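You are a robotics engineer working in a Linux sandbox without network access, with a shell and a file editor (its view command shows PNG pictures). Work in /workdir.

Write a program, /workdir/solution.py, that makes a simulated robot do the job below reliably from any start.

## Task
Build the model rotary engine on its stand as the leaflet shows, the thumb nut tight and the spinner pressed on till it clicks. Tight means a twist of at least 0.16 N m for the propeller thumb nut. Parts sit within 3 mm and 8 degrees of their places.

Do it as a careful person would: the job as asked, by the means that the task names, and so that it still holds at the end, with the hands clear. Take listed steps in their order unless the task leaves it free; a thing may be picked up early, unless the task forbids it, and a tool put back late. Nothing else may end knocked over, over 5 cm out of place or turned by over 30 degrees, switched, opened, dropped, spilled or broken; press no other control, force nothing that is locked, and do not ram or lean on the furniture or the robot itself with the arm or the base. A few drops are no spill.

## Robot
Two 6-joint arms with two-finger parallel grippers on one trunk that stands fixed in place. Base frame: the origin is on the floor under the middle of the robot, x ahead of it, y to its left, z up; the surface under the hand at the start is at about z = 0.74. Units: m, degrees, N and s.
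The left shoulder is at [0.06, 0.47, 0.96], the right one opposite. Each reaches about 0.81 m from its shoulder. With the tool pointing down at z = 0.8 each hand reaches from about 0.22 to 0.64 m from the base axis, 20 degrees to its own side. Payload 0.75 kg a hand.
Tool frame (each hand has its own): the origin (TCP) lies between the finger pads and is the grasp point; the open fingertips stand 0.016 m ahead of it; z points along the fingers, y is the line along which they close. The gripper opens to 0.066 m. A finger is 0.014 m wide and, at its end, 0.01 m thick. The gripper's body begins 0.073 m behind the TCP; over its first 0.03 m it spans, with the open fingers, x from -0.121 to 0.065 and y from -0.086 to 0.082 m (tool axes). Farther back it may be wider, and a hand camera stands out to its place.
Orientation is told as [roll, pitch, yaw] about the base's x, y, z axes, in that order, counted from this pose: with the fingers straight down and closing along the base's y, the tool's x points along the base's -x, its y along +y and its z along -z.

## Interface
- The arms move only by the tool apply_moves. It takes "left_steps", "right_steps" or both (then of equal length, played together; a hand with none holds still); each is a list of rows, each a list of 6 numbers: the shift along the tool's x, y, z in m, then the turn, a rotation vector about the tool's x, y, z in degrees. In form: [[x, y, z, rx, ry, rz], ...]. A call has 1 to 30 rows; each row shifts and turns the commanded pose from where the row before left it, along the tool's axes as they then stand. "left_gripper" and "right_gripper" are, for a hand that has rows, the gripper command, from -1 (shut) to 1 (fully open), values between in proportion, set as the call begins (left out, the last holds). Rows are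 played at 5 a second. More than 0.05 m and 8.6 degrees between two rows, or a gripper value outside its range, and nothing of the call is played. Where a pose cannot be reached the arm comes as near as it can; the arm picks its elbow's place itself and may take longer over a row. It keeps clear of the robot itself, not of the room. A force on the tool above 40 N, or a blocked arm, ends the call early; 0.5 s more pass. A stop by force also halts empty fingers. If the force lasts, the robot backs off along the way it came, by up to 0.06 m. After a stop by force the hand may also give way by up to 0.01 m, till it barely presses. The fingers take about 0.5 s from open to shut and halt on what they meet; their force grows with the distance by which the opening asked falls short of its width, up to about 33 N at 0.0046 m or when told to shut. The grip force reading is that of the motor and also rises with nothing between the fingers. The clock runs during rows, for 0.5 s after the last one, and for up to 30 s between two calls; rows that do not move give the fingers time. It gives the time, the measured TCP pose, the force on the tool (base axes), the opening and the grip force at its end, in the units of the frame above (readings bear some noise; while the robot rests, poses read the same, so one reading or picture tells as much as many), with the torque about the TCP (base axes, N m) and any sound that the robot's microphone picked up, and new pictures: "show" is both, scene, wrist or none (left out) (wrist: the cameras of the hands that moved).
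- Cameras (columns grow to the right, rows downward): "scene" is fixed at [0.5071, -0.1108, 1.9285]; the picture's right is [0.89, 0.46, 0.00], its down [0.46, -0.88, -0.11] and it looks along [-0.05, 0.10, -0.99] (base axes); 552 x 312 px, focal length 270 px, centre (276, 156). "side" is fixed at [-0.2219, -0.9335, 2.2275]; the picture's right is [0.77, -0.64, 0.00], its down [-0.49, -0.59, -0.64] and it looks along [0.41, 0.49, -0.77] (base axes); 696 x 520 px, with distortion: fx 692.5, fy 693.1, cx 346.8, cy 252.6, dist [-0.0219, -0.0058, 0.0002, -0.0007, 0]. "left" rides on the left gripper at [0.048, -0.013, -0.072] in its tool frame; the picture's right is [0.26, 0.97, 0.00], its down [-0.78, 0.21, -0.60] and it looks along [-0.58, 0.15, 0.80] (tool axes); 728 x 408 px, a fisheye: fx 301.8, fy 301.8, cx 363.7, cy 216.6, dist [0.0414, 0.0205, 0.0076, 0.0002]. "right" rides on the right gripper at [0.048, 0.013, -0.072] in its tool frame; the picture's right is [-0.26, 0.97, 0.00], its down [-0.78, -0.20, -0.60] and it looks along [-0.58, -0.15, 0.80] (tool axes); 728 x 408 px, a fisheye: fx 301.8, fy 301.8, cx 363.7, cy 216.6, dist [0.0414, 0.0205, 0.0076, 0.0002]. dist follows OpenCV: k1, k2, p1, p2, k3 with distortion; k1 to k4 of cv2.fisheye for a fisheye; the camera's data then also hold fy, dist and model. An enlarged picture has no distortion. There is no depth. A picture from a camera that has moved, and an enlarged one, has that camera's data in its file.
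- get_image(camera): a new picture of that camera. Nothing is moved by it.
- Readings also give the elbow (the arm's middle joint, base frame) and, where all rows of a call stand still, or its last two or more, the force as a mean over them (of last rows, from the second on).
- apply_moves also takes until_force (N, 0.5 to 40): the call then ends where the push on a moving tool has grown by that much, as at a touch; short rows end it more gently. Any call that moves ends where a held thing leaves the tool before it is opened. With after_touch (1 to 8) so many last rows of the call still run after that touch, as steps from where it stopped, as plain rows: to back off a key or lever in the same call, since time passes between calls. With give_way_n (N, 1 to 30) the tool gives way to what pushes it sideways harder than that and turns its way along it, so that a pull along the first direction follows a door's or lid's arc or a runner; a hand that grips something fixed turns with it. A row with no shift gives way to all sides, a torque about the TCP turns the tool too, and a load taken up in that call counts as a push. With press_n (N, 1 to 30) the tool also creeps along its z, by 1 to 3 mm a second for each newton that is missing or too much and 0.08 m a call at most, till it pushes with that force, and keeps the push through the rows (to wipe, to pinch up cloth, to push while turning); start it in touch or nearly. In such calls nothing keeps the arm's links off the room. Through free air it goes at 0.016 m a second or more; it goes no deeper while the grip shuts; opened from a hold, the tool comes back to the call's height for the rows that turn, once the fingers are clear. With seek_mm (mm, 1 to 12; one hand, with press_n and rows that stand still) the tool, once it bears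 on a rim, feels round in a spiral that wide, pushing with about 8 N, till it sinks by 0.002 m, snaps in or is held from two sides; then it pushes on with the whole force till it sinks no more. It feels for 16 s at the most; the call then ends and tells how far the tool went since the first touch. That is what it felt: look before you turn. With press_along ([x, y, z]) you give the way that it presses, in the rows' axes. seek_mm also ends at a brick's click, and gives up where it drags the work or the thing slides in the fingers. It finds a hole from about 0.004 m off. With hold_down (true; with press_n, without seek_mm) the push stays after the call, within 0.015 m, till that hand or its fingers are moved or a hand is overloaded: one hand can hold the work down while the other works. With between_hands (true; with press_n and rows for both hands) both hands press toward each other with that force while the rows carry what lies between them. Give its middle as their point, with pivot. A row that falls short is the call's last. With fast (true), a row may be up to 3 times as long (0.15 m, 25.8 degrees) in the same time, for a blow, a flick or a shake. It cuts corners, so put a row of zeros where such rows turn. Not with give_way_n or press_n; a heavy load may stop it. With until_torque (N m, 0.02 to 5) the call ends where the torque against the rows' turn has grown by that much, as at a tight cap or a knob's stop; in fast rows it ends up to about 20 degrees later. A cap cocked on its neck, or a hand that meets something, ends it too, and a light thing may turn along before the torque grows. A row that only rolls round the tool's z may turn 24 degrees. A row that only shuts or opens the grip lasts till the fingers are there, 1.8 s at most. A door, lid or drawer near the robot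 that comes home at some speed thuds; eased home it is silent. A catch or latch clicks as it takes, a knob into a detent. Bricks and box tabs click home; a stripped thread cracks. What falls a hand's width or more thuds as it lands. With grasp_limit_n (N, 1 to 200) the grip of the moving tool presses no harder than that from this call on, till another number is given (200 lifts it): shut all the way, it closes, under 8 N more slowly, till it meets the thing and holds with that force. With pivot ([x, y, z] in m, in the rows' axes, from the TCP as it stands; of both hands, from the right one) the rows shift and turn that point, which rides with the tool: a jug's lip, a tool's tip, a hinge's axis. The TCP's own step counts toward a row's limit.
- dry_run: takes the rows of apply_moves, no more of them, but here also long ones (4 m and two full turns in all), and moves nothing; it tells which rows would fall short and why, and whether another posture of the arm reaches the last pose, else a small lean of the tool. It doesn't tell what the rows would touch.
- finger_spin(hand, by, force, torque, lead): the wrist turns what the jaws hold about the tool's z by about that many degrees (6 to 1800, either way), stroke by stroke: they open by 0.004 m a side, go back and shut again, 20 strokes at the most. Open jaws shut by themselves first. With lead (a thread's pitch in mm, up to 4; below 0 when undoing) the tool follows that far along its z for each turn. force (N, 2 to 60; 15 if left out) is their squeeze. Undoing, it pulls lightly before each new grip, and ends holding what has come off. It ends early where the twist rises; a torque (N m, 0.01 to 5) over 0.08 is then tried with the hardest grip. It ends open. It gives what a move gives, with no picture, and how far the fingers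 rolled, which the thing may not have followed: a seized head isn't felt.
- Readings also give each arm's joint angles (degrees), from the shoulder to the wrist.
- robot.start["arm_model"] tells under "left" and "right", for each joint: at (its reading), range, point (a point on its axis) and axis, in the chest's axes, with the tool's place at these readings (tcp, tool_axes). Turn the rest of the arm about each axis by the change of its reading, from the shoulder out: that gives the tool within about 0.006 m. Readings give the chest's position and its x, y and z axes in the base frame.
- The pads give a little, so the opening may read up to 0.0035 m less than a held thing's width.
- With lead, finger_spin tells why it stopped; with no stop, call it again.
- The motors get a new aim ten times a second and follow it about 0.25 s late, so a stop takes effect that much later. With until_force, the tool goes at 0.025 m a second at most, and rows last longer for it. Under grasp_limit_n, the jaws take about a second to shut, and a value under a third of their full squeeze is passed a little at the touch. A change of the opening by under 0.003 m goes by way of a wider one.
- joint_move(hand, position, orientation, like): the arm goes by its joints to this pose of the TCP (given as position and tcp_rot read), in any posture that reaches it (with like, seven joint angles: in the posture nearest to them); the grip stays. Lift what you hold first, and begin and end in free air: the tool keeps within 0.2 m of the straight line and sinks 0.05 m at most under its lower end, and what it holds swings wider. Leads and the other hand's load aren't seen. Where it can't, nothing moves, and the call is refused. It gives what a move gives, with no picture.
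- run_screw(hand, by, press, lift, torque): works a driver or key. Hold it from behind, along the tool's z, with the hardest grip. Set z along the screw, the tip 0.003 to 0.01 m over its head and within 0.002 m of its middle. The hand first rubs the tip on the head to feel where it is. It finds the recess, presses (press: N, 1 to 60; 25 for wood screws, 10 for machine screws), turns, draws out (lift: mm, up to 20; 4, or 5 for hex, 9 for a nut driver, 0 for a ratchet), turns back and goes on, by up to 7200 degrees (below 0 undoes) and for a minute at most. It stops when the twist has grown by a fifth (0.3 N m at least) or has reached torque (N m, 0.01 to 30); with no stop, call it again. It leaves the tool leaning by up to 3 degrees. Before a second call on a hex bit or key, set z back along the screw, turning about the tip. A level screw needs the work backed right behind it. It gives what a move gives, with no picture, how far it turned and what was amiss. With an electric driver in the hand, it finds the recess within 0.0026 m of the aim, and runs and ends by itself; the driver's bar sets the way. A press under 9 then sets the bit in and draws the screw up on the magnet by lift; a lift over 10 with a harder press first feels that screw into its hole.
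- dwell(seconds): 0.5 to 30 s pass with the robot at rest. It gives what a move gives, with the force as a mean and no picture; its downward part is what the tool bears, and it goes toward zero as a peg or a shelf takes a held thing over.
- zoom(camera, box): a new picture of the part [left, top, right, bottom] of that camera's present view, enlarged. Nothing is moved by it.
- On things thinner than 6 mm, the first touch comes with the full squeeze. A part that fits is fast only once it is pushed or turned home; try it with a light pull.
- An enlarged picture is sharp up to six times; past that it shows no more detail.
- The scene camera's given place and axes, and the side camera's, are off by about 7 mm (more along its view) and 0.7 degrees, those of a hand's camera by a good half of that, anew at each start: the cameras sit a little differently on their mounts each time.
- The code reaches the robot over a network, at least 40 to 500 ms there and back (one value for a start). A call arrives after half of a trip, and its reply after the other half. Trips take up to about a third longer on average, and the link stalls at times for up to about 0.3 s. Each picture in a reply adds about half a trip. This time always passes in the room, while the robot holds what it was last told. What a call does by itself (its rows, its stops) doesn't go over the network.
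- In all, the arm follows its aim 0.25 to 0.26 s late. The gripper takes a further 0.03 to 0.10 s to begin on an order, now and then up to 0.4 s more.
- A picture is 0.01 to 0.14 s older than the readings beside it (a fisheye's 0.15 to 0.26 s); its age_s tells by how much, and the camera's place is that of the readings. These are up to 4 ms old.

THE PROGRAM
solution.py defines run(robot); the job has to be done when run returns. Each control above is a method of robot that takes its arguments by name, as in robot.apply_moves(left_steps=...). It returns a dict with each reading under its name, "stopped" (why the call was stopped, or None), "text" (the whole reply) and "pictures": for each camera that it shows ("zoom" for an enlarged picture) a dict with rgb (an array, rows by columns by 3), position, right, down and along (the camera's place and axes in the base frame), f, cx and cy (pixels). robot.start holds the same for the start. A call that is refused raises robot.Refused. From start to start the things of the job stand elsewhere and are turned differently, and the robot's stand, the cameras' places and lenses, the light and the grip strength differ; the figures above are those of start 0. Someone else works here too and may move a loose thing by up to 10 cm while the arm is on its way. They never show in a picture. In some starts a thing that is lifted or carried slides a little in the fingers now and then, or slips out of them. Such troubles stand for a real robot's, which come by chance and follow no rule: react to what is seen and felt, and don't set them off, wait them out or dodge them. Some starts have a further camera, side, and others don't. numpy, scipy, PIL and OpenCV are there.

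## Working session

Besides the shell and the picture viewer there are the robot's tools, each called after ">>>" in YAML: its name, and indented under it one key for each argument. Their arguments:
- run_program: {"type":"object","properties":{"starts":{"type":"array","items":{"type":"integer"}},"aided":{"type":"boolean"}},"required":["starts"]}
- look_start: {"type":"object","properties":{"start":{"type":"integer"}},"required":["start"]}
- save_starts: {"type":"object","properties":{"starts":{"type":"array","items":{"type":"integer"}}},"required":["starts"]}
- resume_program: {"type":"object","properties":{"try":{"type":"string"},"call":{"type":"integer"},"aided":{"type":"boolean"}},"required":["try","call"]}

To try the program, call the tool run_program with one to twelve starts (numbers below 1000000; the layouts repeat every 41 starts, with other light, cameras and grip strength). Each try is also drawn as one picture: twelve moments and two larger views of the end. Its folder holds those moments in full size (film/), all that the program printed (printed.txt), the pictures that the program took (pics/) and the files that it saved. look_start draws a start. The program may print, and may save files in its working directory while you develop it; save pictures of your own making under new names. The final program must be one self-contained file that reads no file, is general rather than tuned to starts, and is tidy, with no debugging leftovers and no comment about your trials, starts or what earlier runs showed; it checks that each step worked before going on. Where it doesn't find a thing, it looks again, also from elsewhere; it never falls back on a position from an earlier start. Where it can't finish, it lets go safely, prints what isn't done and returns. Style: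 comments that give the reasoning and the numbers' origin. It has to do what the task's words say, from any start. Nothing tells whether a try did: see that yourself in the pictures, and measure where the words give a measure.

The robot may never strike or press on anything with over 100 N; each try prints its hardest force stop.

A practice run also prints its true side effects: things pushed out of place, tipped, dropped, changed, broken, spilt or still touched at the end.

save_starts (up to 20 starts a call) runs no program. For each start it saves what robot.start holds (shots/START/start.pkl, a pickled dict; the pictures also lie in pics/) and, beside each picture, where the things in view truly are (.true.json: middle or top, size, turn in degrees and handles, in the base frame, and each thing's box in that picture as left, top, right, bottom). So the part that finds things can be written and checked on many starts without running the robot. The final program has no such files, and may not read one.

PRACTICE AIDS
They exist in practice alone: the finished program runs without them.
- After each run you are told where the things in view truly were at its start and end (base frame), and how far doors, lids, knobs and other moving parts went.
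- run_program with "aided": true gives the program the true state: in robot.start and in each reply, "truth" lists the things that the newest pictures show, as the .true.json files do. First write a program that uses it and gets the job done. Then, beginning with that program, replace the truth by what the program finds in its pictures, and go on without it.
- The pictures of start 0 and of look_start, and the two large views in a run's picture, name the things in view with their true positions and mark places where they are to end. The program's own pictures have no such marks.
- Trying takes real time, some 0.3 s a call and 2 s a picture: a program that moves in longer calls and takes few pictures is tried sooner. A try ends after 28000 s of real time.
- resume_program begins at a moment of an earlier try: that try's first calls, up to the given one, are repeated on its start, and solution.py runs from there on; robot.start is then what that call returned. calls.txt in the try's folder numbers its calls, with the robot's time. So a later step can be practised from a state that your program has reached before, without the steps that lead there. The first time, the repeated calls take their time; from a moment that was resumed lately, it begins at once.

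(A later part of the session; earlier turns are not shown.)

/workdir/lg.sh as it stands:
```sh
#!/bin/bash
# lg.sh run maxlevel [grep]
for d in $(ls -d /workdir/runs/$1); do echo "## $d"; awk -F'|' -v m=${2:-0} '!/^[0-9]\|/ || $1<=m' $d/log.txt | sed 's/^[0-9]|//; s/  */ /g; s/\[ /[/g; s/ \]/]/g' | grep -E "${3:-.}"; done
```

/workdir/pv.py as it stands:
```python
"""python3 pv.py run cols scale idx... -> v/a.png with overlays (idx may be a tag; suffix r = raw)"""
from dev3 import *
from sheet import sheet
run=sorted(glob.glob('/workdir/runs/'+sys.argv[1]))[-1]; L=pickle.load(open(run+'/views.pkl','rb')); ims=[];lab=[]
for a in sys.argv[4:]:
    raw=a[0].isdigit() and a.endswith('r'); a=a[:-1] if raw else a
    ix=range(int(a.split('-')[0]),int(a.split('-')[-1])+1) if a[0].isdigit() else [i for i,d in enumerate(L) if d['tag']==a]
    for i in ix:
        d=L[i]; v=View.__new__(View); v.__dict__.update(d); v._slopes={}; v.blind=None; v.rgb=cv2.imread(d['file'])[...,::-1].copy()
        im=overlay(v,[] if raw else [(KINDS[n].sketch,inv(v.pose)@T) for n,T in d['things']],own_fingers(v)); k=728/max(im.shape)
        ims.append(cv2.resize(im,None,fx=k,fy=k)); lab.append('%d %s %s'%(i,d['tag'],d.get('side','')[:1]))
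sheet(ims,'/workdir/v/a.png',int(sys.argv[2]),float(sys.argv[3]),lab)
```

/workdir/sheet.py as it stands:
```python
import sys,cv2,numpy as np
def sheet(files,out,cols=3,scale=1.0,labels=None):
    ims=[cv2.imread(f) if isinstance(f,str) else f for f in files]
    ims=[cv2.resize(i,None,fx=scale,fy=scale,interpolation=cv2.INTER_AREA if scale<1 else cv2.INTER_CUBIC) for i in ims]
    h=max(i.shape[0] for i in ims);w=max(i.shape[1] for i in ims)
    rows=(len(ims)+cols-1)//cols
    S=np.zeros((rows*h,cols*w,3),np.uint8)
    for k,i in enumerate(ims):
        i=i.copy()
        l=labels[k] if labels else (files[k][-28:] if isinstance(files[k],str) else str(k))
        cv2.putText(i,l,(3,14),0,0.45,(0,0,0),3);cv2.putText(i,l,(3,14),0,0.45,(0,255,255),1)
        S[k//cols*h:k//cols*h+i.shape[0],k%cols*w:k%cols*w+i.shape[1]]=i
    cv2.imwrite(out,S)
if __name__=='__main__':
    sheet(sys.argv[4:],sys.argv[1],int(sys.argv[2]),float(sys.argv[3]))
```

```bash
cd /workdir && cat src/l_top.py src/f_survey.py
```

```text
from k_build import *

# ---------------------------------------------------------------- the thumb nut and the spinner

THREAD_TOP, PITCH = 135 * MM, 1.25 * MM     # where the nut meets the thread, and how far a turn takes it
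NUT_OPENING = 44 * MM
TIGHT = 0.24            # N m: half as much again as is asked, yet within what the weakest grip can hold
LIGHT_GRIP = 12         # N: slips at about 0.15 N m, so that a quick stroke can't overtighten

Swing = collections.namedtuple('Swing', 'arm grasp yaws')


class Finisher(Builder):
    """The shaft is beyond the reach of an upright hand, so a slanting hand swings round the nut, stroke by stroke."""

    def centred(self, height, yaw=0.0):
        return pose(self.stand.pose[:3, 3] * [1, 1, 0] + Z * height, turn(Z * yaw))

    def best_swing(self):
        """The hand, the grasp and the falling yaws that give the longest strokes, high or low on the thread."""
        options, yaws = [], np.arange(220, -221, -5) * DEG
        for arm, pitch, flip in itertools.product(self.arms, np.arange(0, 51, 5) * DEG, (0, np.pi)):
            grasp = gripping(np.array([9 * np.sin(pitch), 0, 4 + 5 * np.sin(pitch)]) * MM, turn(-Y * pitch) @ HAND_DOWN @ turn(Z * flip))
            poses = np.array([[self.centred(height, yaw) @ grasp for yaw in yaws] for height in (NUT.seat, SHAFT_TOP * MM)])
            good = np.all(arm.strain(poses) < 3, 0)
            good[1:] &= np.abs(np.diff(arm.rough(poses), axis=1)).max((0, 2)) < 12 * DEG
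            space = Space(self.bench, arm, self.bench.all(NUT))
            good[good] = [space.hand(T, NUT_OPENING) > 1.5 * MM for T in poses[0][good]]
            run = max((list(run) for ok, run in itertools.groupby(range(len(yaws)), good.__getitem__) if ok), key=len, default=[])
            spare = max(len(run) - 29, 0) // 2
            options.append(Swing(arm, grasp, yaws[run[spare:len(run) - spare]]))
        best = max(options, key=lambda swing: len(swing.yaws))
        if len(best.yaws) < 6:
            raise Trouble('no hand can turn the thumb nut')
        return best

    def height_of(self, thing, arm, low, high):
        """How high a part sits on the shaft, by one hand's camera; None if it doesn't show."""
        view = arm.zoom_on(np.concatenate([extent(Thing(thing.kind, self.centred(height), None), 10 * MM) for height in (low, high)]))
        hiding = self.occluders(view, thing)
        fit = Thing(thing.kind, self.centred((low + high) / 2), None)
        across = unit(np.cross(Z, view.pose[:3, 3] - fit.middle))
        fit.slide_to_fit([view], [hiding], np.array([Z, across]), max((high - low) / 2, 4 * MM))
        fit.spread = spread_of(0.5 * MM, 0.5 * DEG)
        share = fit.measure(view, 1 * MM, hiding)
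        log('  height', thing.kind.name, (fit.pose[:3, 3] - self.stand.pose[:3, 3]) / MM, '%.2f' % share, level=1); show('h', view, fit)  #dev
        return fit.pose[2, 3] if share > 0.45 else None

    def bring_nut(self):
        goals = [Goal(self.centred(THREAD_TOP, yaw), 0, 30 * MM) for yaw in np.arange(0, 360, 10) * DEG]
        T = self.thread(self.fetch(NUT, next(iter(self.bench.loose(NUT)), None), goals), 6)
        self.slide_down(T)
        self.let_go(T)

    def stroke(self, nut, swing, yaws, grip, torque, most=np.inf):
        """Takes hold of the nut and turns it through some yaws, or till the twist has grown by a torque.

        With most, it goes a few degrees at a time, and also ends where the twist reads more than that.
        Returns the angle turned, and the twist last read, which counts as infinite if it stopped the turn.
        """
        arm, start = swing.arm, self.centred(nut.pose[2, 3], yaws[0]) @ swing.grasp

        def path(angles, lift=0.0):
            return [arm.toward(T, arm.rough(T)) for T in (self.centred(nut.pose[2, 3] + lift, yaw) @ swing.grasp for yaw in angles)]

        def yaw_now():
            return np.mean(swing.yaws) + wrap(heading(arm.tool() @ inv(swing.grasp)) - np.mean(swing.yaws))

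        arm.follow(path(np.linspace(yaw_now(), yaws[0], int(abs(yaws[0] - yaw_now()) / (8 * DEG)) + 2)[1:], 4 * MM), still=1)
        if not arm.settle(start, 1.2 * MM, 1.5 * MM, 2 * DEG):
            arm.jump(arm.aim)       # a stop may have left the commanded pose elsewhere than it is reckoned
            arm.settle(start, 1.2 * MM, 1.5 * MM, 2 * DEG)
        self.check(arm)
        before = gap(self.centred(nut.pose[2, 3], yaws[0]), arm.tool() @ inv(swing.grasp)) / U  #dev
        arm.send([], opening=0, still=4, grasp_limit_n=grip)
        width, tw = arm.opening, []  #dev
        rows = 4 if most < np.inf else len(yaws)
        for first in range(1, len(yaws), rows) if arm.opening > 2 * NUT.radius - 4.5 * MM else ():
            # Till the thread has caught, the nut needs a little push.
            arm.follow(path(yaws[first:first + rows]), push=-Z * (0.5 + self.bench.setbacks) * (nut.pose[2, 3] > THREAD_TOP - PITCH),
                       until_torque=torque)
            tw.append(arm.twist)  #dev
            if arm.stopped or arm.twist > most:
                break
        turned, twist = yaws[0] - yaw_now(), np.inf if 'torque' in (arm.stopped or '') else arm.twist
        log(' stroke %.0f' % (turned / DEG), twist, tw, 'op %.1f %.1f' % (width / MM, arm.opening / MM), before[:3], gap(self.centred(nut.pose[2, 3], yaw_now()), arm.tool() @ inv(swing.grasp))[:3] / MM, 'h %.2f' % (nut.pose[2, 3] / MM))  #dev
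        held = arm.opening > 2 * NUT.radius - 5 * MM and (twist == np.inf or not arm.stopped)
        arm.follow([arm.q], opening=NUT_OPENING, still=2, grasp_limit_n=200)
        if not held:
            raise Trouble('the fingers lose the thumb nut')
        return turned, twist

    def follow_nut(self, nut, arm):
        """Measures the nut's height with the watching camera, and its place with the working hand's."""
        height = self.height_of(nut, self.other(arm), nut.pose[2, 3] - 5 * MM, nut.pose[2, 3] + 3 * MM)
        nut.pose = self.centred(height or nut.pose[2, 3])
        self.find_model(nut, [arm.zoom_on(extent(nut, 12 * MM))], nut.middle, nut.pose, 5 * MM)
        return height

    def fit_nut(self):
        nut = self.deliver(self.bring_nut)
        swing = self.best_swing()
        arm, yaws = swing.arm, swing.yaws
        log('swing', arm.side, swing.grasp[:3, 2], yaws[[0, -1]] / DEG)  #dev
        poses = [self.centred(nut.pose[2, 3], yaw) @ swing.grasp for yaw in np.linspace(yaws[0], yaws[-1], 7)]
        self.go(arm, shifted(poses[0], 30 * MM * way_out(poses[0])), NUT_OPENING)
        self.watch(arm, extent(nut, 1 * MM), poses[::-1])
        self.take_bearings(arm)
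        self.follow_nut(nut, arm)
        # Quick, light strokes till the nut is within a turn of its seat.
        free, turned, start = [], 0, nut.pose[2, 3]
        while nut.pose[2, 3] > NUT.seat + PITCH:
            angle, twist = self.stroke(nut, swing, np.linspace(yaws[0], yaws[-1], int((yaws[0] - yaws[-1]) / (7 * DEG)) + 2), LIGHT_GRIP, 0.1)
            nut.pose, turned = shifted(nut.pose, -Z * PITCH * angle / (2 * np.pi)), turned + max(angle, 30 * DEG)
            free += [twist] * int(0 < twist < 0.2)
            self.follow_nut(nut, arm)
            if start - nut.pose[2, 3] < PITCH * (turned / (4 * np.pi) - 1):
                raise Trouble('the thumb nut does not run down the thread')
        # Slow, firm strokes till two in a row are stopped by the twist; the second must hardly turn.
        firm, stops = yaws[max(len(yaws) // 2 - 5, 0)] - np.arange(0, min(51 * DEG, yaws[0] - yaws[-1]), 2 * DEG), 0
        most = np.median(free + [0.11]) + TIGHT - 0.03      # the joints' friction shows in the reading of a free turn as well
        for _ in range(24):
            angle, twist = self.stroke(nut, swing, firm, 200, TIGHT, most)
            stops = stops + 1 if twist > most else 0
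            self.follow_nut(nut, arm)
            if stops > 1 and angle < 25 * DEG and nut.pose[2, 3] < NUT.seat + SEATED:
                break
        else:
            raise Trouble('the thumb nut does not get tight')
        self.probe(nut, swing, firm)  #dev
        self.shift(arm, 35 * MM * way_out(arm.tool()))
        self.pending = None

    def probe(self, *_): pass  #dev

    def clicked(self):
        """The spinner snaps as it goes home, and pops if it comes off again."""
        return [sound for sound in self.sounds if sound in ('snap', 'click', 'pop')][-1:] in (['snap'], ['click'])

    def press_spinner(self, T):
        """Presses the held spinner on, gently at first, and opens the fingers before they can draw it off again."""
        arm = self.holder
        for force in (1, 2, 3, 4, 6, 8, 11):
            if self.clicked():
                break
            arm.follow([arm.toward(self.tool_for(shifted(T, Z * max(self.above(T) - 2 * MM, 0))), arm.q)], push=-force * Z, still=2)
            log(' press', force, gap(T, self.carried().pose) / U)  #dev
            self.check(arm)
        arm.send([], opening=opening_for(SPINNER), still=3)
        self.let_go(T)

    def bring_spinner(self):
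        goals = [Goal(self.centred(SPINNER.seat, yaw), 0, 24 * MM) for yaw in np.arange(0, 360, 10) * DEG]
        goal = self.fetch(SPINNER, next(iter(self.bench.loose(SPINNER)), None), goals)
        self.sounds.clear()
        self.press_spinner(self.thread(goal, 4, self.bench.all(NUT)[0]))

    def fit_spinner(self):
        spinner = self.deliver(self.bring_spinner)
        if not self.clicked():
            move = choose(self.bench, self.arms, spinner, [Goal(self.seat(), 0, 0)])
            if move is None:
                raise Trouble('no hand can press the spinner on')
            self.grasp(move.arm, spinner, move.grasp)
            self.guide = shifted(self.seat(), Z * (SHAFT_TOP * MM - SPINNER.seat))
            self.press_spinner(self.seat())
            self.find_placed(False)
        if not self.clicked() or spinner.pose[2, 3] > SPINNER.seat + 3 * MM:
            raise Trouble('the spinner does not click on')
        self.pending = None

    # ---- the whole job

    def fit_cylinder(self, number):
        self.slots = self.slots or slot_order(self.bench, self.arms, self.bench.all(CRANKCASE)[0])
        self.fit(self.bring_cylinder, self.slots[number])

    def steps(self):
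        """The leaflet's steps in their order, by name."""
        def discs(*kinds):
            return {kind.name: functools.partial(self.fit, self.bring_disc, kind) for kind in kinds}

        return {'room round the stand': self.clear_site, **discs(RING, INTAKE, CRANKCASE),
                **{'cylinder %d' % (n + 1): functools.partial(self.fit_cylinder, n) for n in range(9)},
                **discs(COVER, PUSH_RODS, BOSS, PROPELLER, WASHER), NUT.name: self.fit_nut, SPINNER.name: self.fit_spinner}

    def stand_back(self):
        """Ends with both hands empty and away from the model, whatever went before."""
        for step in ([self.recover] * 2 + [self.lay_down_here] if self.holder else []) + [self.park]:
            try:
                step()
            except (Trouble, self.robot.Refused) as trouble:
                print('While standing back:', trouble)

    def lay_down_here(self):
        """The last resort for a held thing: it is lowered till it touches something, and let go."""
        if self.holder:
            self.holder.sink(shifted(self.holder.tool(), -Z * self.carried().cloud()[:, 2].min()))
            self.let_go(self.carried().pose)

    def park(self):
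        for arm in sorted(self.arms, key=lambda arm: -arm.tool()[2, 3]) if self.bench else ():
            self.travel(arm, arm.solve(self.parking(arm)))


def run(robot):
    job = Finisher(robot)
    left = job.steps()
    try:
        job.survey()
        save(job, 'survey')  #dev
        for name, step in list(left.items()):
            log('STEP', name)  #dev
            job.attempt(step)
            del left[name]
            save(job, name.replace(' ', '_'))  #dev
        print('The engine is built.')
    except (Trouble, robot.Refused) as trouble:
        print('Stopped, because %s. Not done: %s.' % (trouble, ', '.join(left)))
    finally:
        job.stand_back()
from e_parts import *

# ---------------------------------------------------------------- the first look round

TABLE = -9 * MM                         # the table's top against the mat's
MAT_SIZE = np.array([0.36, 0.86])
MAT_HEIGHT = 0.749                      # "about 0.74" and the mat's thickness; the grid then tells it exactly


def hand_down(position, yaw=0.0, pitch=0.0):
    return pose(position, turn(Z * yaw) @ turn(-Y * pitch) @ HAND_DOWN)


def find_mat(pictures):
    """The middle of the mat, roughly, from the room's cameras: where a box of its size holds most green."""
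    pitch = 0.01
    x, y = np.arange(-0.1, 1.1, pitch), np.arange(-1.0, 1.0, pitch)
    points = np.stack(np.broadcast_arrays(x[:, None], y, MAT_HEIGHT), -1)
    votes = np.zeros(points.shape[:2], np.float32)
    for picture in pictures:
        pixels = to_pixels(picture, apply(inv(camera_pose(picture)), points)).reshape(*votes.shape, 2)
        green = is_mat(cv2.blur(picture['rgb'], (3, 3))).astype(np.float32)
        votes += cv2.remap(green - 0.3, pixels.astype(np.float32), None, cv2.INTER_LINEAR)
    score = cv2.blur(votes, tuple(int(n) | 1 for n in MAT_SIZE[::-1] / pitch))
    i, j = np.unravel_index(np.argmax(score), score.shape)
    return np.array([x[i], y[j], 0]) if score[i, j] > 0.2 else None


def wide_view(arm):
    """The open space ahead of the fingers, about 50 degrees across."""
    return arm.zoom([205, 0, 485, 280] if arm.side == 'right' else [243, 0, 523, 280])
```

```bash
cd /workdir && cat src/g_find.py && cat dev3.py
```

```text
from f_survey import *

# ---------------------------------------------------------------- finding things in pictures

# Colours against the mat's in the same picture, which takes out the light and the camera's cast:
# log(red / green), log(blue / green), their spreads, and the range of log(green).
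COLOURS = {'steel': (0.28, 0.21, 0.10, 0.10, 0.15, 1.5), 'dark': (0.28, 0.20, 0.10, 0.10, -3, -0.2),
           'grey': (0.28, 0.22, 0.13, 0.13, -3, 1.5), 'paper': (0.28, 0.17, 0.10, 0.12, 0.2, 1.5),
           'red': (1.0, 0.09, 0.22, 0.12, -1.2, 0.3), 'copper': (0.85, -0.36, 0.18, 0.2, -0.9, 0.5),
           'wood': (0.72, -0.03, 0.22, 0.15, -0.9, 0.35), 'brass': (0.42, -0.7, 0.15, 0.3, -0.4, 1.0),
           'bright brass': (0.36, -0.52, 0.17, 0.32, -0.5, 1.2), 'pine': (0.52, -0.25, 0.10, 0.14, -0.2, 0.8)}
MAT_COLOUR = np.array([100.0, 128.0, 101.0])       # for a picture with no mat in it


def likeness(view, rgb, colour):
    """How well pixels of a view match a named colour, from 0 to 1. Polished metal may glare white."""
    if not hasattr(view, 'mat_colour'):
        pixels = view.rgb[::4, ::4].reshape(-1, 3)
        green = pixels[is_mat(pixels)]
        view.mat_colour = np.median(green, 0) if len(green) > 500 else MAT_COLOUR
    tone = np.log((rgb + 4.0) / (view.mat_colour + 4))
    u, v, du, dv, low, high = COLOURS[colour]
    light = tone[..., 1]
    match = np.exp(-0.5 * (((tone[..., 0] - light - u) / du) ** 2 + ((tone[..., 2] - light - v) / dv) ** 2
                           + ((light - np.clip(light, low, high)) / 0.15) ** 2))
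    return np.maximum(match, 0.6 * (rgb[..., :2].min(-1) > 240)) if colour == 'steel' or 'brass' in colour else match


# The polished spinner mirrors the mat at its rim, and shows best by the lamps' glints, which fade outward.
GLINT_HEIGHT, GLINT_RINGS = 18 * MM, (2, 6, 10.5)


def glint(rings):
    """A score from the log brightness on those three rings."""
    return 2 * np.minimum(rings[0] - rings[1], 1.5 * (rings[1] - rings[2]))


def own_fingers(view):
    """The fingers in the camera's frame."""
    if not hasattr(view, 'fingers'):
        view.fingers = Shape().add(fingers_shape(view.opening), inv(view.pose) @ view.tool, edges=False)
    return view.fingers


def cover_of(view, others):
    """All that may hide a thing, in the camera's frame: the fingers, and other shapes, each given with its pose."""
    cover = Shape().add(own_fingers(view))
    for shape, T in others:
        cover.add(shape, inv(view.pose) @ T, edges=False)
    return cover


def shows(view, points):
    """Which points are in the picture and clear of the fingers."""
    p = apply(inv(view.pose), points)
    return view.inside(view.project(p), 2) & (p[:, 2] > 0.02) & ~own_fingers(view).hides(p, np.zeros(3), 2 * MM)


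def colours_at(view, points):
    pixels = np.clip(view.project(apply(inv(view.pose), points)), 0, view.size - 1).astype(int)
    return view.rgb[pixels[:, 1], pixels[:, 0]]


class Thing:
    """A thing's pose in the mat's frame, with its covariance."""

    def __init__(self, kind, T, spread):
        self.kind, self.pose, self.spread = kind, T, spread
        self.share, self.placed = 0.0, False

    @property
    def middle(self):
        return apply(self.pose, self.kind.middle)

    @property
    def tilt(self):
        return np.arccos(np.clip(self.pose[2, 2], -1, 1))

    def cloud(self):
        return apply(self.pose, self.kind.cloud)

    def measure(self, view, reach=3 * MM, others=(), shape=None, about=None):
        """Takes in one picture, as a Kalman filter does. Returns the share of the edges found.

        about is the middle of what the picture shows of the thing.
        """
        to_camera, cover = inv(view.pose), cover_of(view, others)
        about = self.middle if about is None else about
        # What a single picture gets wrong, however sharp it is: depth and lean most of all.
        ray, lever = about - view.pose[:3, 3], np.eye(6)
        lever[:3, 3:] = np.cross(np.eye(3), about - self.pose[:3, 3])
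        own = lever @ spread_of([0.15 * MM, 0.15 * MM, self.kind.blur * norm(ray)], np.array([0.6, 0.6, 0.25]) * DEG,
                                np.column_stack([*square_to(unit(ray)), unit(ray)])) @ lever.T
        B, prior = np.kron(np.eye(2), to_camera[:3, :3]), self.spread + own + view.doubt
        T, H, share = fit_shape(view, shape or self.kind.sketch, to_camera @ self.pose, B @ prior @ B.T, reach, cover)
        gain = self.spread @ np.linalg.inv(prior)
        learnt = prior - np.linalg.inv(np.linalg.inv(prior) + B.T @ H @ B)
        self.pose = nudged(self.pose, gain @ gap(self.pose, view.pose @ T))
        self.spread = self.spread - gain @ learnt @ gain.T
        return share

    def slide_to_fit(self, views, others, ways, reach, pull=0.03):
        """Tries shifts along one or two ways, and makes the one at which the pictures show most of the edges.

        A shift by the whole reach must gain the share pull.
        """
        steps = np.arange(-reach, reach + 0.1 * MM, MM / 3)
        shifts = np.array(list(itertools.product(steps, repeat=len(ways)))) @ ways
        shares = np.mean([shares_shifted(view, self.kind.sketch, inv(view.pose) @ self.pose, shifts @ view.pose[:3, :3],
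                                         cover_of(view, hiding)) for view, hiding in zip(views, others)], 0)
        self.pose = shifted(self.pose, shifts[np.argmax(shares - pull * (norm(shifts) / reach) ** 2)])
        best = np.argmax(shares); log('   slid', shifts[best] / MM, '%.2f next %.2f' % (shares[best], shares[norm(shifts - shifts[best]) > 1.5 * MM].max()), level=2)  #dev

    def seen(self, views, T=None, width=1 * MM, shape=None, others=None):
        """The share of its edges that the pictures show. others gives for each of them what else may hide it."""
        T, shape = self.pose if T is None else T, shape or self.kind.sketch
        covers = map(cover_of, views, others) if others else map(own_fingers, views)
        return np.mean([share_seen(view, shape, inv(view.pose) @ T, width, cover) for view, cover in zip(views, covers)])

    def fit(self, views, reach=4 * MM):
        """Fits to several pictures, coarsely and then finely, and notes how much of the thing they show."""
        spread = self.spread
        for step in (reach, reach / 2):
            self.spread = spread
            for view in views:
                self.measure(view, step)
        self.share = self.seen(views, width=0.8 * MM)
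        return self

    def colour_match(self, views):
        kind = self.kind
        if kind is SPINNER:     # its edges are faint, so a good glint counts for more than a full match
            circle = apply(self.pose, Z * GLINT_HEIGHT) + np.multiply.outer(GLINT_RINGS, radial(np.arange(24) * 15 * DEG)) * MM
            rings = [[np.log(colours_at(view, points)[:, 2] + 20.0).mean() for points in circle] for view in views]
            return np.clip(4 * glint(np.mean(rings, 0)), 0, 1.6)
        radius = {RING: 0.8, PEG: 0.3}.get(kind, 0.6) * kind.radius
        points = apply(self.pose, radius * radial(np.arange(36) * 10 * DEG) + Z * kind.height)
        match = np.mean([np.percentile(likeness(view, colours_at(view, points), kind.colour), 65) for view in views])
        return min(1.0, 0.2 + 1.3 * match)


class Plan:
    """A view flattened onto a level plane, a millimetre to the pixel, for sliding templates over."""

    HEIGHT = 10 * MM

    def __init__(self, view, low, high):
        self.view = view
        rays = view.rays(view.size * [[0, 0], [0, 1], [1, 0], [1, 1]]) @ view.pose[:3, :3].T
        corners = view.pose[:2, 3] + rays[:, :2] * (view.pose[2, 3] - self.HEIGHT) / np.maximum(-rays[:, 2:], 0.4)
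        self.origin = np.maximum(corners.min(0), low)
        count = np.maximum((np.minimum(corners.max(0), high) - self.origin) / MM, 8).astype(int)
        points = np.stack(np.broadcast_arrays(*np.ix_(*map(np.arange, count)), 0), -1) * MM + [*self.origin, self.HEIGHT]
        coarse = points[::4, ::4]
        valid = shows(view, coarse.reshape(-1, 3)).reshape(coarse.shape[:2]).astype(np.float32)
        self.valid = cv2.erode(cv2.resize(valid, tuple(count[::-1])), np.ones((5, 5), np.uint8))
        blur = max(0.4 * view.f * MM / view.pose[2, 3], 0.5)
        self.rgb = cv2.remap(cv2.GaussianBlur(view.rgb, (0, 0), blur),
                             view.project(apply(inv(view.pose), points)).astype(np.float32), None, cv2.INTER_LINEAR)
        light = np.log(self.rgb.astype(np.float32) + 20)
        gx, gy = (cv2.Sobel(light, -1, i, 1 - i, scale=1 / 8) for i in (0, 1))
        power = (gx ** 2 + gy ** 2).sum(2) + 0.08 ** 2
        # Edges by twice their direction, so that dark on light and light on dark agree.
        self.edges = [part.sum(2) / power * self.valid for part in (gx ** 2 - gy ** 2, 2 * gx * gy)]
        self._colours = {}

    def mean(self, field, kernel):
        return cv2.filter2D(field, -1, (kernel / np.abs(kernel).sum()).astype(np.float32), borderType=cv2.BORDER_CONSTANT)

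    def colour(self, name):
        if name not in self._colours:
            self._colours[name] = likeness(self.view, self.rgb, name).astype(np.float32) * self.valid
        return self._colours[name]

    def round_score(self, kind):
        radius = kind.radius / MM
        x, y = np.mgrid[(slice(-int(radius) - 8, int(radius) + 9),) * 2]
        r, angle = np.hypot(x, y), 2 * np.arctan2(y, x)

        def circle(at):
            band = np.exp(-0.5 * ((r - at) / (0.5 + 0.02 * at)) ** 2)
            return 2 / np.pi * sum(self.mean(e, band * wave(angle)) for e, wave in zip(self.edges, (np.cos, np.sin)))

        inner = {RING: 16.4, STAND: 0, PEG: 0, PEDESTAL: 0}.get(kind, BORE)
        face, colour = (r > inner + bool(inner)) & (r < 0.9 * radius), self.colour(kind.colour)
        score = self.mean(colour, face * 1.0) - 0.7 * self.mean(colour, ((r > radius + 3) & (r < radius + 8)) * 1.0)
        return 0.4 * score + (0.4 * circle(radius) + 0.2 * circle(inner) if inner else 0.6 * circle(radius))

    def glint_score(self):
        r = np.hypot(*np.mgrid[-13:14, -13:14])
        light = np.log(self.rgb[..., 2].astype(np.float32) + 20)
        return (glint([self.mean(light, (np.abs(r - at) < 2) * 1.0) for at in GLINT_RINGS])
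                * cv2.erode(self.valid, np.uint8(r < 12), borderValue=0) * (self.mean(self.colour('steel'), (r < 4) * 1.0) > 0.3))

    def cylinder_score(self):
        """The best score over all directions, and that direction; worked out at half the resolution."""
        x, y = 2 * np.mgrid[-18:19, -18:19]
        grey = cv2.resize(self.colour('grey'), None, fx=0.5, fy=0.5, interpolation=cv2.INTER_AREA)
        angles, scores = np.arange(0, 180, 10) * DEG, []
        for angle in angles:
            along, across = np.abs(x * np.cos(angle) + y * np.sin(angle)), np.abs(y * np.cos(angle) - x * np.sin(angle))
            scores.append(2.4 * self.mean(grey, sum(weight * mask / mask.sum() for weight, mask in (
                (1, (along < 25) & (across < 9)), (-1, (along < 25) & (across > 12) & (across < 17)),
                (-0.4, (along > 29) & (along < 34) & (across < 9))))))
        size = self.valid.shape[::-1]
        return (cv2.resize(np.max(scores, 0), size, interpolation=cv2.INTER_CUBIC),
                cv2.resize(angles[np.argmax(scores, 0)], size, interpolation=cv2.INTER_NEAREST))

    def peaks(self, kind, least):
        """Likely places of a kind, each as its score, the place of its top's middle, and a direction."""
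        score, angle = self.cylinder_score() if kind is CYLINDER else (self.glint_score() if kind is SPINNER else self.round_score(kind), None)
        eye, found = self.view.pose[:3, 3], []
        for i, j in zip(*np.nonzero((score > least) & (score >= cv2.dilate(score, np.ones((15, 15), np.uint8))))):
            ray = np.r_[self.origin + np.array([i, j]) * MM, self.HEIGHT] - eye
            found.append((score[i, j], eye, ray, 0 if angle is None else angle[i, j]))
        return found


class Patch:
    """The part of a view round a cylinder, as votes for and against each pixel's being grey, or brass."""

    def __init__(self, view, point):
        self.view, self.to_camera = view, inv(view.pose)
        p = apply(self.to_camera, point)
        self.zoom = 2.5 * p[2] / MM / view.f        # to 2.5 pixels a millimetre
        self.corner = view.project(p) - 130 / self.zoom
        grid = (self.corner + np.stack(np.meshgrid(*[np.arange(260)] * 2), -1) / self.zoom).astype(np.float32)
        rgb = cv2.remap(cv2.GaussianBlur(view.rgb, (0, 0), max(0.4 / self.zoom, 0.5)), grid, None, cv2.INTER_LINEAR)
        valid = view.inside(grid) & (self.mask(own_fingers(view).solids, np.eye(4)) == 0)
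        self.grey = (np.minimum(3 * likeness(view, rgb, 'grey'), 2) - 1).astype(np.float32) * valid
        self.brass = (2 * likeness(view, rgb, 'brass')).astype(np.float32) * valid

    def mask(self, solids, T):
        mask = np.zeros((260, 260), np.uint8)
        for *_, corners in solids:
            pixels = np.clip((self.view.project(apply(T, corners)) - self.corner) * self.zoom, -2000, 2000)
            cv2.fillConvexPoly(mask, cv2.convexHull(np.int32(pixels * 16)), 1, shift=4)
        return mask

    def score(self, T):
        """About 1 where the cylinder's outline holds just the grey, and its spark plug lies on brass."""
        *body, plug = CYLINDER.sketch.solids
        body, plug = self.mask(body, self.to_camera @ T), self.mask([plug], self.to_camera @ T)
        return (np.sum(self.grey[body > 0]) + 4 * np.sum(self.brass[plug > body])) / (1050 * 2.5 ** 2)

    def merit(self, T):
        """From 0 to 1: grey inside the outline and not round it, and brass at the plug."""
        *body, plug = CYLINDER.sketch.solids
        body, plug = self.mask(body, self.to_camera @ T), self.mask([plug], self.to_camera @ T)
        near, far = (cv2.dilate(body, np.ones((n, n), np.uint8)) for n in (7, 25))
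        if not body.any():
            return 0.0
        brass = np.sum(self.brass[cv2.dilate(plug, np.ones((5, 5), np.uint8)) > 0]) / 100
        return (self.grey[body > 0].mean() - self.grey[far > near].mean()) / 2 * np.clip(0.75 + brass, 0, 1)


RESTING = spread_of([3 * MM, 3 * MM, 0.4 * MM], [0.4 * DEG, 0.4 * DEG, 5 * DEG])
LEANING = spread_of([4 * MM, 4 * MM, 5 * MM], [9 * DEG, 9 * DEG, 5 * DEG])


def best_turn(thing, views, angles, axis=Z, width=1.2 * MM):
    """Turns a thing about one of its axes by the angle at which the pictures show most of it."""
    thing.pose = max((thing.pose @ spun(axis * angle) for angle in angles), key=lambda T: thing.seen(views, T, width))


def climb(score, T, moves, sizes):
    """Tries moves of falling size on a pose for as long as they raise its score."""
    best = score(T)
    for size in sizes:
        for _ in range(8):
            before = best
            for move in moves:
                for way in (size, -size):
                    trial = move(T, way)
                    value = score(trial)
                    if value > best:
                        best, T = value, trial
                        break
            if best == before:
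                break
    return best, T


def fit_cylinder(views, guesses, exact=False):
    """A cylinder by its outline, since its many fins lead the edges astray.

    exact, for close views from two sides, goes on to its lean, its roll, and then all its edges.
    """
    centre = pose(X * 28 * MM)
    patches = [Patch(view, (guesses[0] @ centre)[:3, 3]) for view in views]

    def outline(T):
        return np.mean([patch.score(T) for patch in patches])

    def slide(way):
        return lambda T, by: shifted(T, way(T) * by * MM)

    def swing(axis):
        return lambda T, by: nudged(T @ centre, np.r_[0, 0, 0, axis(T) * by * 2 * DEG]) @ inv(centre)

    def across(T):
        return unit(np.cross(Z, T[:3, 0]))

    level = [slide(lambda T: T[:3, 0]), slide(across), swing(lambda T: Z)]
    T = max((climb(outline, T, level, (3, 1)) for T in guesses), key=lambda fit: fit[0])[1]
    thing = Thing(CYLINDER, T, LEANING)
    if exact:
        _, T = climb(outline, T, level + [slide(lambda T: unit(T[:3, 3] - views[0].pose[:3, 3])), swing(across)], (3, 1.5, 0.7))
        T = pose(T[:3, 3], np.column_stack([T[:3, 0], across(T), np.cross(T[:3, 0], across(T))]))
        rolls = [T @ spun(X * angle) for angle in np.arange(-135, 136, 7.5) * DEG]
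        thing.pose = max(rolls, key=lambda T: 3 * outline(T) + thing.seen(views, T, 1 * MM, CYLINDER_ENDS))
        for shape, reach in ((CYLINDER_ENDS, 2 * MM), (CYLINDER.shape, 1 * MM)):
            thing.spread = spread_of(1.5 * MM, [5 * DEG, 3 * DEG, 2 * DEG], thing.pose[:3, :3])
            for view in views:
                thing.measure(view, reach, shape=shape)
    thing.share = max(patch.merit(thing.pose) for patch in patches)
    return thing


def identify(kind, views, eye, ray, angle, floors):
    """The best fit of a kind that lies along a ray, either resting level on one of the floors or leaning."""
    height = GLINT_HEIGHT if kind is SPINNER else kind.height
    tops = [eye + ray * (floor + height - eye[2]) / ray[2] for floor in floors]
    if kind is CYLINDER:
        return fit_cylinder(views, [pose(top - 27 * MM * radial(way), turn(Z * way))
                                    for top in tops for way in (angle, angle + np.pi)])
    tries = []
    for top in tops:
        thing = Thing(kind, pose(top - Z * height), RESTING)
        if kind.fold:
            best_turn(thing, views[:2], np.arange(0, 360 / kind.fold, 3) * DEG, width=2 * MM)
        if kind is SPINNER:     # the glint lies to the side of the lamps
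            thing.slide_to_fit(views, [()] * len(views), np.array([X, Y]), 8 * MM)
        tries.append(thing.fit(views, (2 if kind is SPINNER else 4) * MM))
    best = max(tries, key=lambda thing: thing.share)
    if kind.fold == 3 and kind is not STAND:        # spokes and slots come every 40 degrees, the holes every 120
        best_turn(best, views, NINTHS[:3])
    best = Thing(kind, best.pose, RESTING).fit(views, 2 * MM)
    if kind in (STAND, SPINNER, PEG, PEDESTAL):
        return best
    leaning = [Thing(kind, best.pose, LEANING).fit(views, 6 * MM)]
    if max(best.share, leaning[0].share) < 0.68 and best.colour_match(views) > 0.5:
        # It may lie over the mat's edge or on another thing, so other heights along the ray are tried too.
        seeds = [pose(eye + ray * (height + up * MM - eye[2]) / ray[2], turn(way * lean * DEG)) @ pose(-Z * height, best.pose[:3, :3])
                 for lean, ups in ((9, (-6, 0, 6, 12)), (18, (-5, 1, 7, 13, 19)), (30, (-2, 4, 10, 16, 22))) for up in ups
                 for way in radial(heading(best.pose) + np.arange(8) * 45 * DEG)]
        seeds.sort(key=lambda T: -best.seen(views[:2], T, 1.5 * MM))
        leaning += [Thing(kind, T, LEANING).fit(views, 4 * MM) for T in seeds[:4]]
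    leaning = max(leaning, key=lambda thing: thing.share)
    return leaning if leaning.share > best.share + 0.05 else best


def best_views(views, point, radius, count=3):
    """The views that show most of a round patch, the steepest and nearest first."""
    rim = point + radius * radial(np.arange(12) * 30 * DEG)
    shares = [shows(view, rim).mean() * (unit(view.pose[:3, 3] - point)[2] > 0.55) for view in views]
    ranked = sorted(zip(shares, views), key=lambda s: -s[0] + norm(s[1].pose[:3, 3] - point))
    return [view for share, view in ranked if share > 0.8 * max(shares) > 0][:count]
"""dev harness: logging, overlays, checkpoints"""
import sys,os,pickle,time,traceback,glob; sys.path.insert(0,'/workdir/src'); sys.path.insert(0,'/workdir')
from dev2 import *
import a_geom
exec('from %s import *'%sorted(glob.glob('/workdir/src/?_*.py'))[-1].split('/')[-1][:-3])
KINDS={k.name:k for k in KIT}
def _kind(n): return KINDS[n]
Kind.__reduce__=lambda self:(_kind,(self.name,))
class Proxy:
    def __init__(s,r,n=0): s._r=r; s.n=n; s.Refused=r.Refused; s.start=r.start; s.clock=0; s.last=None
    def __getattr__(s,k):
        f=getattr(s._r,k)
        def g(**a):
            s.n+=1; o=f(**a); s.clock=o.get('clock',s.clock); s.last=o
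            if k in('apply_moves','joint_move','dwell','finger_spin'):
                snd=[l for l in o['text'].split('\n') if 'sound' in l.lower() or 'heard' in l.lower()]
                if snd or o.get('stopped'): _log('    !!',snd,o.get('stopped') or '')
            return o
        return g
ST={}
def _log(*a,level=0):
    r=ST.get('robot'); P('%d|%d|%d'%(level,r.n if r else 0,r.clock if r else 0),*a)
def _show(tag,v,*things):
    d=View.__new__(View); d.__dict__.update({k:x for k,x in v.__dict__.items() if k not in('fingers','blind')})
    keep(d,tag,things=[(t.kind.name,t.pose.copy()) for t in things],call=ST['robot'].n); _log('  pic',len(LOG)-1,tag,level=2)
def save(job,name):
    r=job.robot; job.robot=None
    for a in job.arms: a.robot=None
    pickle.dump((job,r.n),open('ck_%s.pkl'%name,'wb')); job.robot=r
    for a in job.arms: a.robot=r
    _log('== checkpoint',name,r.n,'cpu %.0f'%time.process_time(),'rss',__import__('resource').getrusage(0).ru_maxrss//1024)
def begin(robot,cls,ck=None):
    HOOKS['log']=_log; HOOKS['show']=_show
    if ck:
        job,n=pickle.load(open(ck,'rb')); job.__class__=cls; r=Proxy(robot,n); job.robot=r
        for a in job.arms: a.robot=r
    else: r=Proxy(robot); job=cls(r)
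    ST['robot']=r; return job
def guarded(f):
    def run(robot):
        try: f(robot)
        except Exception: _log(traceback.format_exc()); print(traceback.format_exc()[-300:])
    return run
```

```bash
cd /workdir && ./lg.sh '031*451' 1 . | cut -c1-220 | head -70; python3 pv.py '031*451' 3 0.6 25 32 33 40 41
```

```text
## /workdir/runs/031_start451
42|75 stand [505.14 20.25 -0.24] yaw 30 tilt 0 merit 0.75
42|75 mounting ring [612.41 278.17 -0.18] yaw -0 tilt 0 merit 0.85
42|75 intake pipe ring [573.55 424.15 -0.] yaw 118 tilt 0 merit 0.74
42|75 propeller [342.32 20.38 8.8] yaw 90 tilt 0 merit 0.71
42|75 push rod ring [651.8 -323.78 -0.38] yaw 36 tilt 5 merit 0.81
42|75 crankcase [470.25 -247.71 0.02] yaw 89 tilt 0 merit 0.72
42|75 crankcase cover [465.34 -98.63 -0.19] yaw 48 tilt 0 merit 0.84
42|75 propeller boss [411.36 -424.2 2.87] yaw 1 tilt 15 merit 0.60
42|75 cylinder [376.89 418.6 10.5] yaw -8 tilt 0 merit 0.84
42|75 cylinder [524.05 299.79 10.5] yaw -152 tilt 0 merit 0.81
42|75 cylinder [448.79 145.19 10.5] yaw -178 tilt 0 merit 0.81
42|75 cylinder [337.02 296.46 10.5] yaw 128 tilt 0 merit 0.81
42|75 cylinder [276.23 186.39 10.5] yaw 6 tilt 0 merit 0.79
42|75 cylinder [535.61 194.14 10.5] yaw 92 tilt 0 merit 0.77
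42|75 cylinder [598.43 54.27 10.5] yaw -90 tilt 0 merit 0.72
42|75 cylinder [595.15 76.74 10.5] yaw 80 tilt 0 merit 0.72
42|75 cylinder [493.99 177.08 10.5] yaw -66 tilt 0 merit 0.66
42|75 thumb nut [349.15 -241.8 0.2] yaw 0 tilt 0 merit 0.90
42|75 washer [420.26 -334.73 8.88] yaw 0 tilt 0 merit 0.84
42|75 spinner [353.8 -191.67 0.94] yaw 0 tilt 0 merit 0.58
42|75 pedestal [341.76 141.12 0.12] yaw -0 tilt 0 merit 0.32
42|75 peg [420.26 -254.7 -1.34] yaw -0 tilt 0 merit 0.50
42|75 peg [554.7 -309.51 -1.03] yaw 0 tilt 0 merit 0.45
42|75 peg [584.83 -154.86 -1.66] yaw 0 tilt 0 merit 0.35
42|75 peg [502.49 401.89 0.07] yaw 0 tilt 0 merit 0.31
42|75 == checkpoint survey 42 cpu 50 rss 425
45|111 bearings left True [0.08 0.05 0.13 -0. -0.01 -0.01] [0.06 0.12 0.18 0.02 0.02 -0.02]
50|117 bearings left True [0.01 0.13 0.26 -0. 0.01 0.01] [0.25 0.05 0.04 -0.01 0.03 0.02]
53|119 inspect cylinder [592.95 76.91 10.08] z [0. -0. 1.] merit 0.70
53|119 choose cylinder left cost 1.6 end lean -30 z [0. -0.5 -0.87] tip [30. -3. -5.] at [595. 183. 10.] roll 45 2
56|129 bearings left True [-0.04 -0.05 0.11 -0.03 -0.01 -0.] [0.06 0.05 0.18 -0.07 0.07 0.]
58|130 before [-0.12 0.42 0.26 -0.03 -0.2 -0.18] share 0.58
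66|139 at grasp [0.43 0.42 -2.98 0.05 0.15 0.16]
67|141 shut 52.9 33.3 [2.09 -0.53 -2.52 -0.37 -0.21 -0.14]
70|144 grip [-5.2 1.67 3.27 -1.53 -0.67 -0.05] [0.31 0.31 0.31 0.31 0.28 0.31 0.31 0.31] opening 52.9 lean -29 [29.96 -10.43 -10.48]
70|144 choose cylinder left cost 2.3 end lean -29 z [0.01 -0.49 -0.87] tip [30. -10. -10.] at [581. 131. 14.] roll 0 28
75|156 bearings left True [0.06 -0.11 -0.05 -0.02 -0.01 -0.] [0.04 -0.03 -0.28 -0.13 -0. -0.01]
78|159 grip [0.36 -0.26 0.13 -0.5 -0.83 0.58] [0.31 0.31 0.31 0.29 0.31 0.3] opening 52.9 lean -28 [29.9 -10.12 -10.77]
82|166 put down [-0.27 -0.22 3.37 -0.17 0.15 0.3]
87|174 bearings left True [0.06 0.04 0.01 0. -0. 0.] [0.08 0.19 0.43 0.04 0.03 -0.]
92|180 bearings left True [0.02 0.01 0.06 -0. 0.01 0.01] [0.09 0.03 0.12 0.01 0.02 0.04]
95|183 inspect cylinder [597.43 53.87 10.32] z [-0. -0. 1.] merit 0.66
95|183 choose cylinder left cost 9.5 lean 15 z [0.61 0.21 -0.77] tip [26. 1. -2.] at [459. 229. 10.] roll 0 2
98|197 bearings left True [-0.07 0.04 0.05 -0. -0. 0.01] [-0.17 0.13 0.22 0. 0.01 0.02]
100|199 before [0.17 0.06 0.06 -0.05 0.01 -0.05] share 0.66
106|205 TROUBLE the fingers do not get down beside the cylinder
114|219 bearings left True [-0.01 0. -0.06 -0. 0.01 0.] [-0.12 0.16 -0.09 -0.06 0.02 0.03]
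119|226 bearings left True [-0. -0.07 0.06 -0.01 0. 0.01] [-0.09 -0.08 0.22 -0.01 -0.01 0.03]
122|228 model [0.04 -0.2 0.12 -0.1] [0.77 0.75]
125|235 bearings left True [-0.01 0.02 0.02 0. 0.01 -0.] [-0.04 0.14 0.34 0.01 0.07 -0.]
131|242 bearings left True [0.01 0.02 0. -0. 0. 0.01] [0.12 0.05 -0.08 0. 0.01 0.06]
133|244 inspect cylinder [603.6 32.92 2.53] z [0.02 -0.17 0.99] merit 0.49
133|244 TROUBLE no hand can take the cylinder as it lies
140|263 bearings left True [0.01 -0. -0.03 -0. -0. -0.] [-0.03 0.13 0.05 -0.02 -0.01 -0.01]
145|270 bearings left True [-0. -0.01 -0. -0. -0. 0.] [-0.14 0.03 0.23 0.01 -0.02 0.04]
147|271 model [0.02 0.3 0.19 0.19] [0.76 0.77]
151|279 bearings left True [-0.01 0.03 0.01 0. -0. -0.] [-0.11 0.22 0.17 0.04 -0.01 -0.02]
156|288 bearings left True [0.02 0.02 0.05 0. 0. -0.] [0.23 0.27 0.13 -0. 0. -0.01]
158|289 inspect cylinder [598.43 41.72 11.78] z [0.01 -0.22 0.97] merit 0.53
158|289 TROUBLE no hand can take the cylinder as it lies
165|306 bearings left True [0.01 -0. -0.01 -0. 0. 0.] [0.03 0.13 0.06 -0.03 0.02 0.03]
170|313 bearings left True [-0. 0. -0.02 0. -0. 0.] [-0.14 0.06 0.12 0.03 -0.01 0.03]
173|316 model [-0.11 0.22 0.44 -0.34] [0.75 0.76]
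173|316 == checkpoint site 173 cpu 104 rss 425
173|316 WANT 45
176|322 bearings left True [-0.18 0. -0.07 0. 0.01 0.] [-0.17 -0.03 -0.1 -0.01 -0.02 0.02]
181|328 bearings left True [0.04 -0.04 -0.03 -0.01 -0.01 -0.] [-0.04 -0.08 -0.12 -0.02 -0.04 -0.]
183|329 inspect cylinder [337.63 296.03 10.19] z [-0.01 -0. 1.] merit 0.78
183|329 choose cylinder left cost 2.0 end lean -7 z [0. -0.13 -0.99] tip [30. -1. -6.] at [321. 291. 10.] roll 45 2
```

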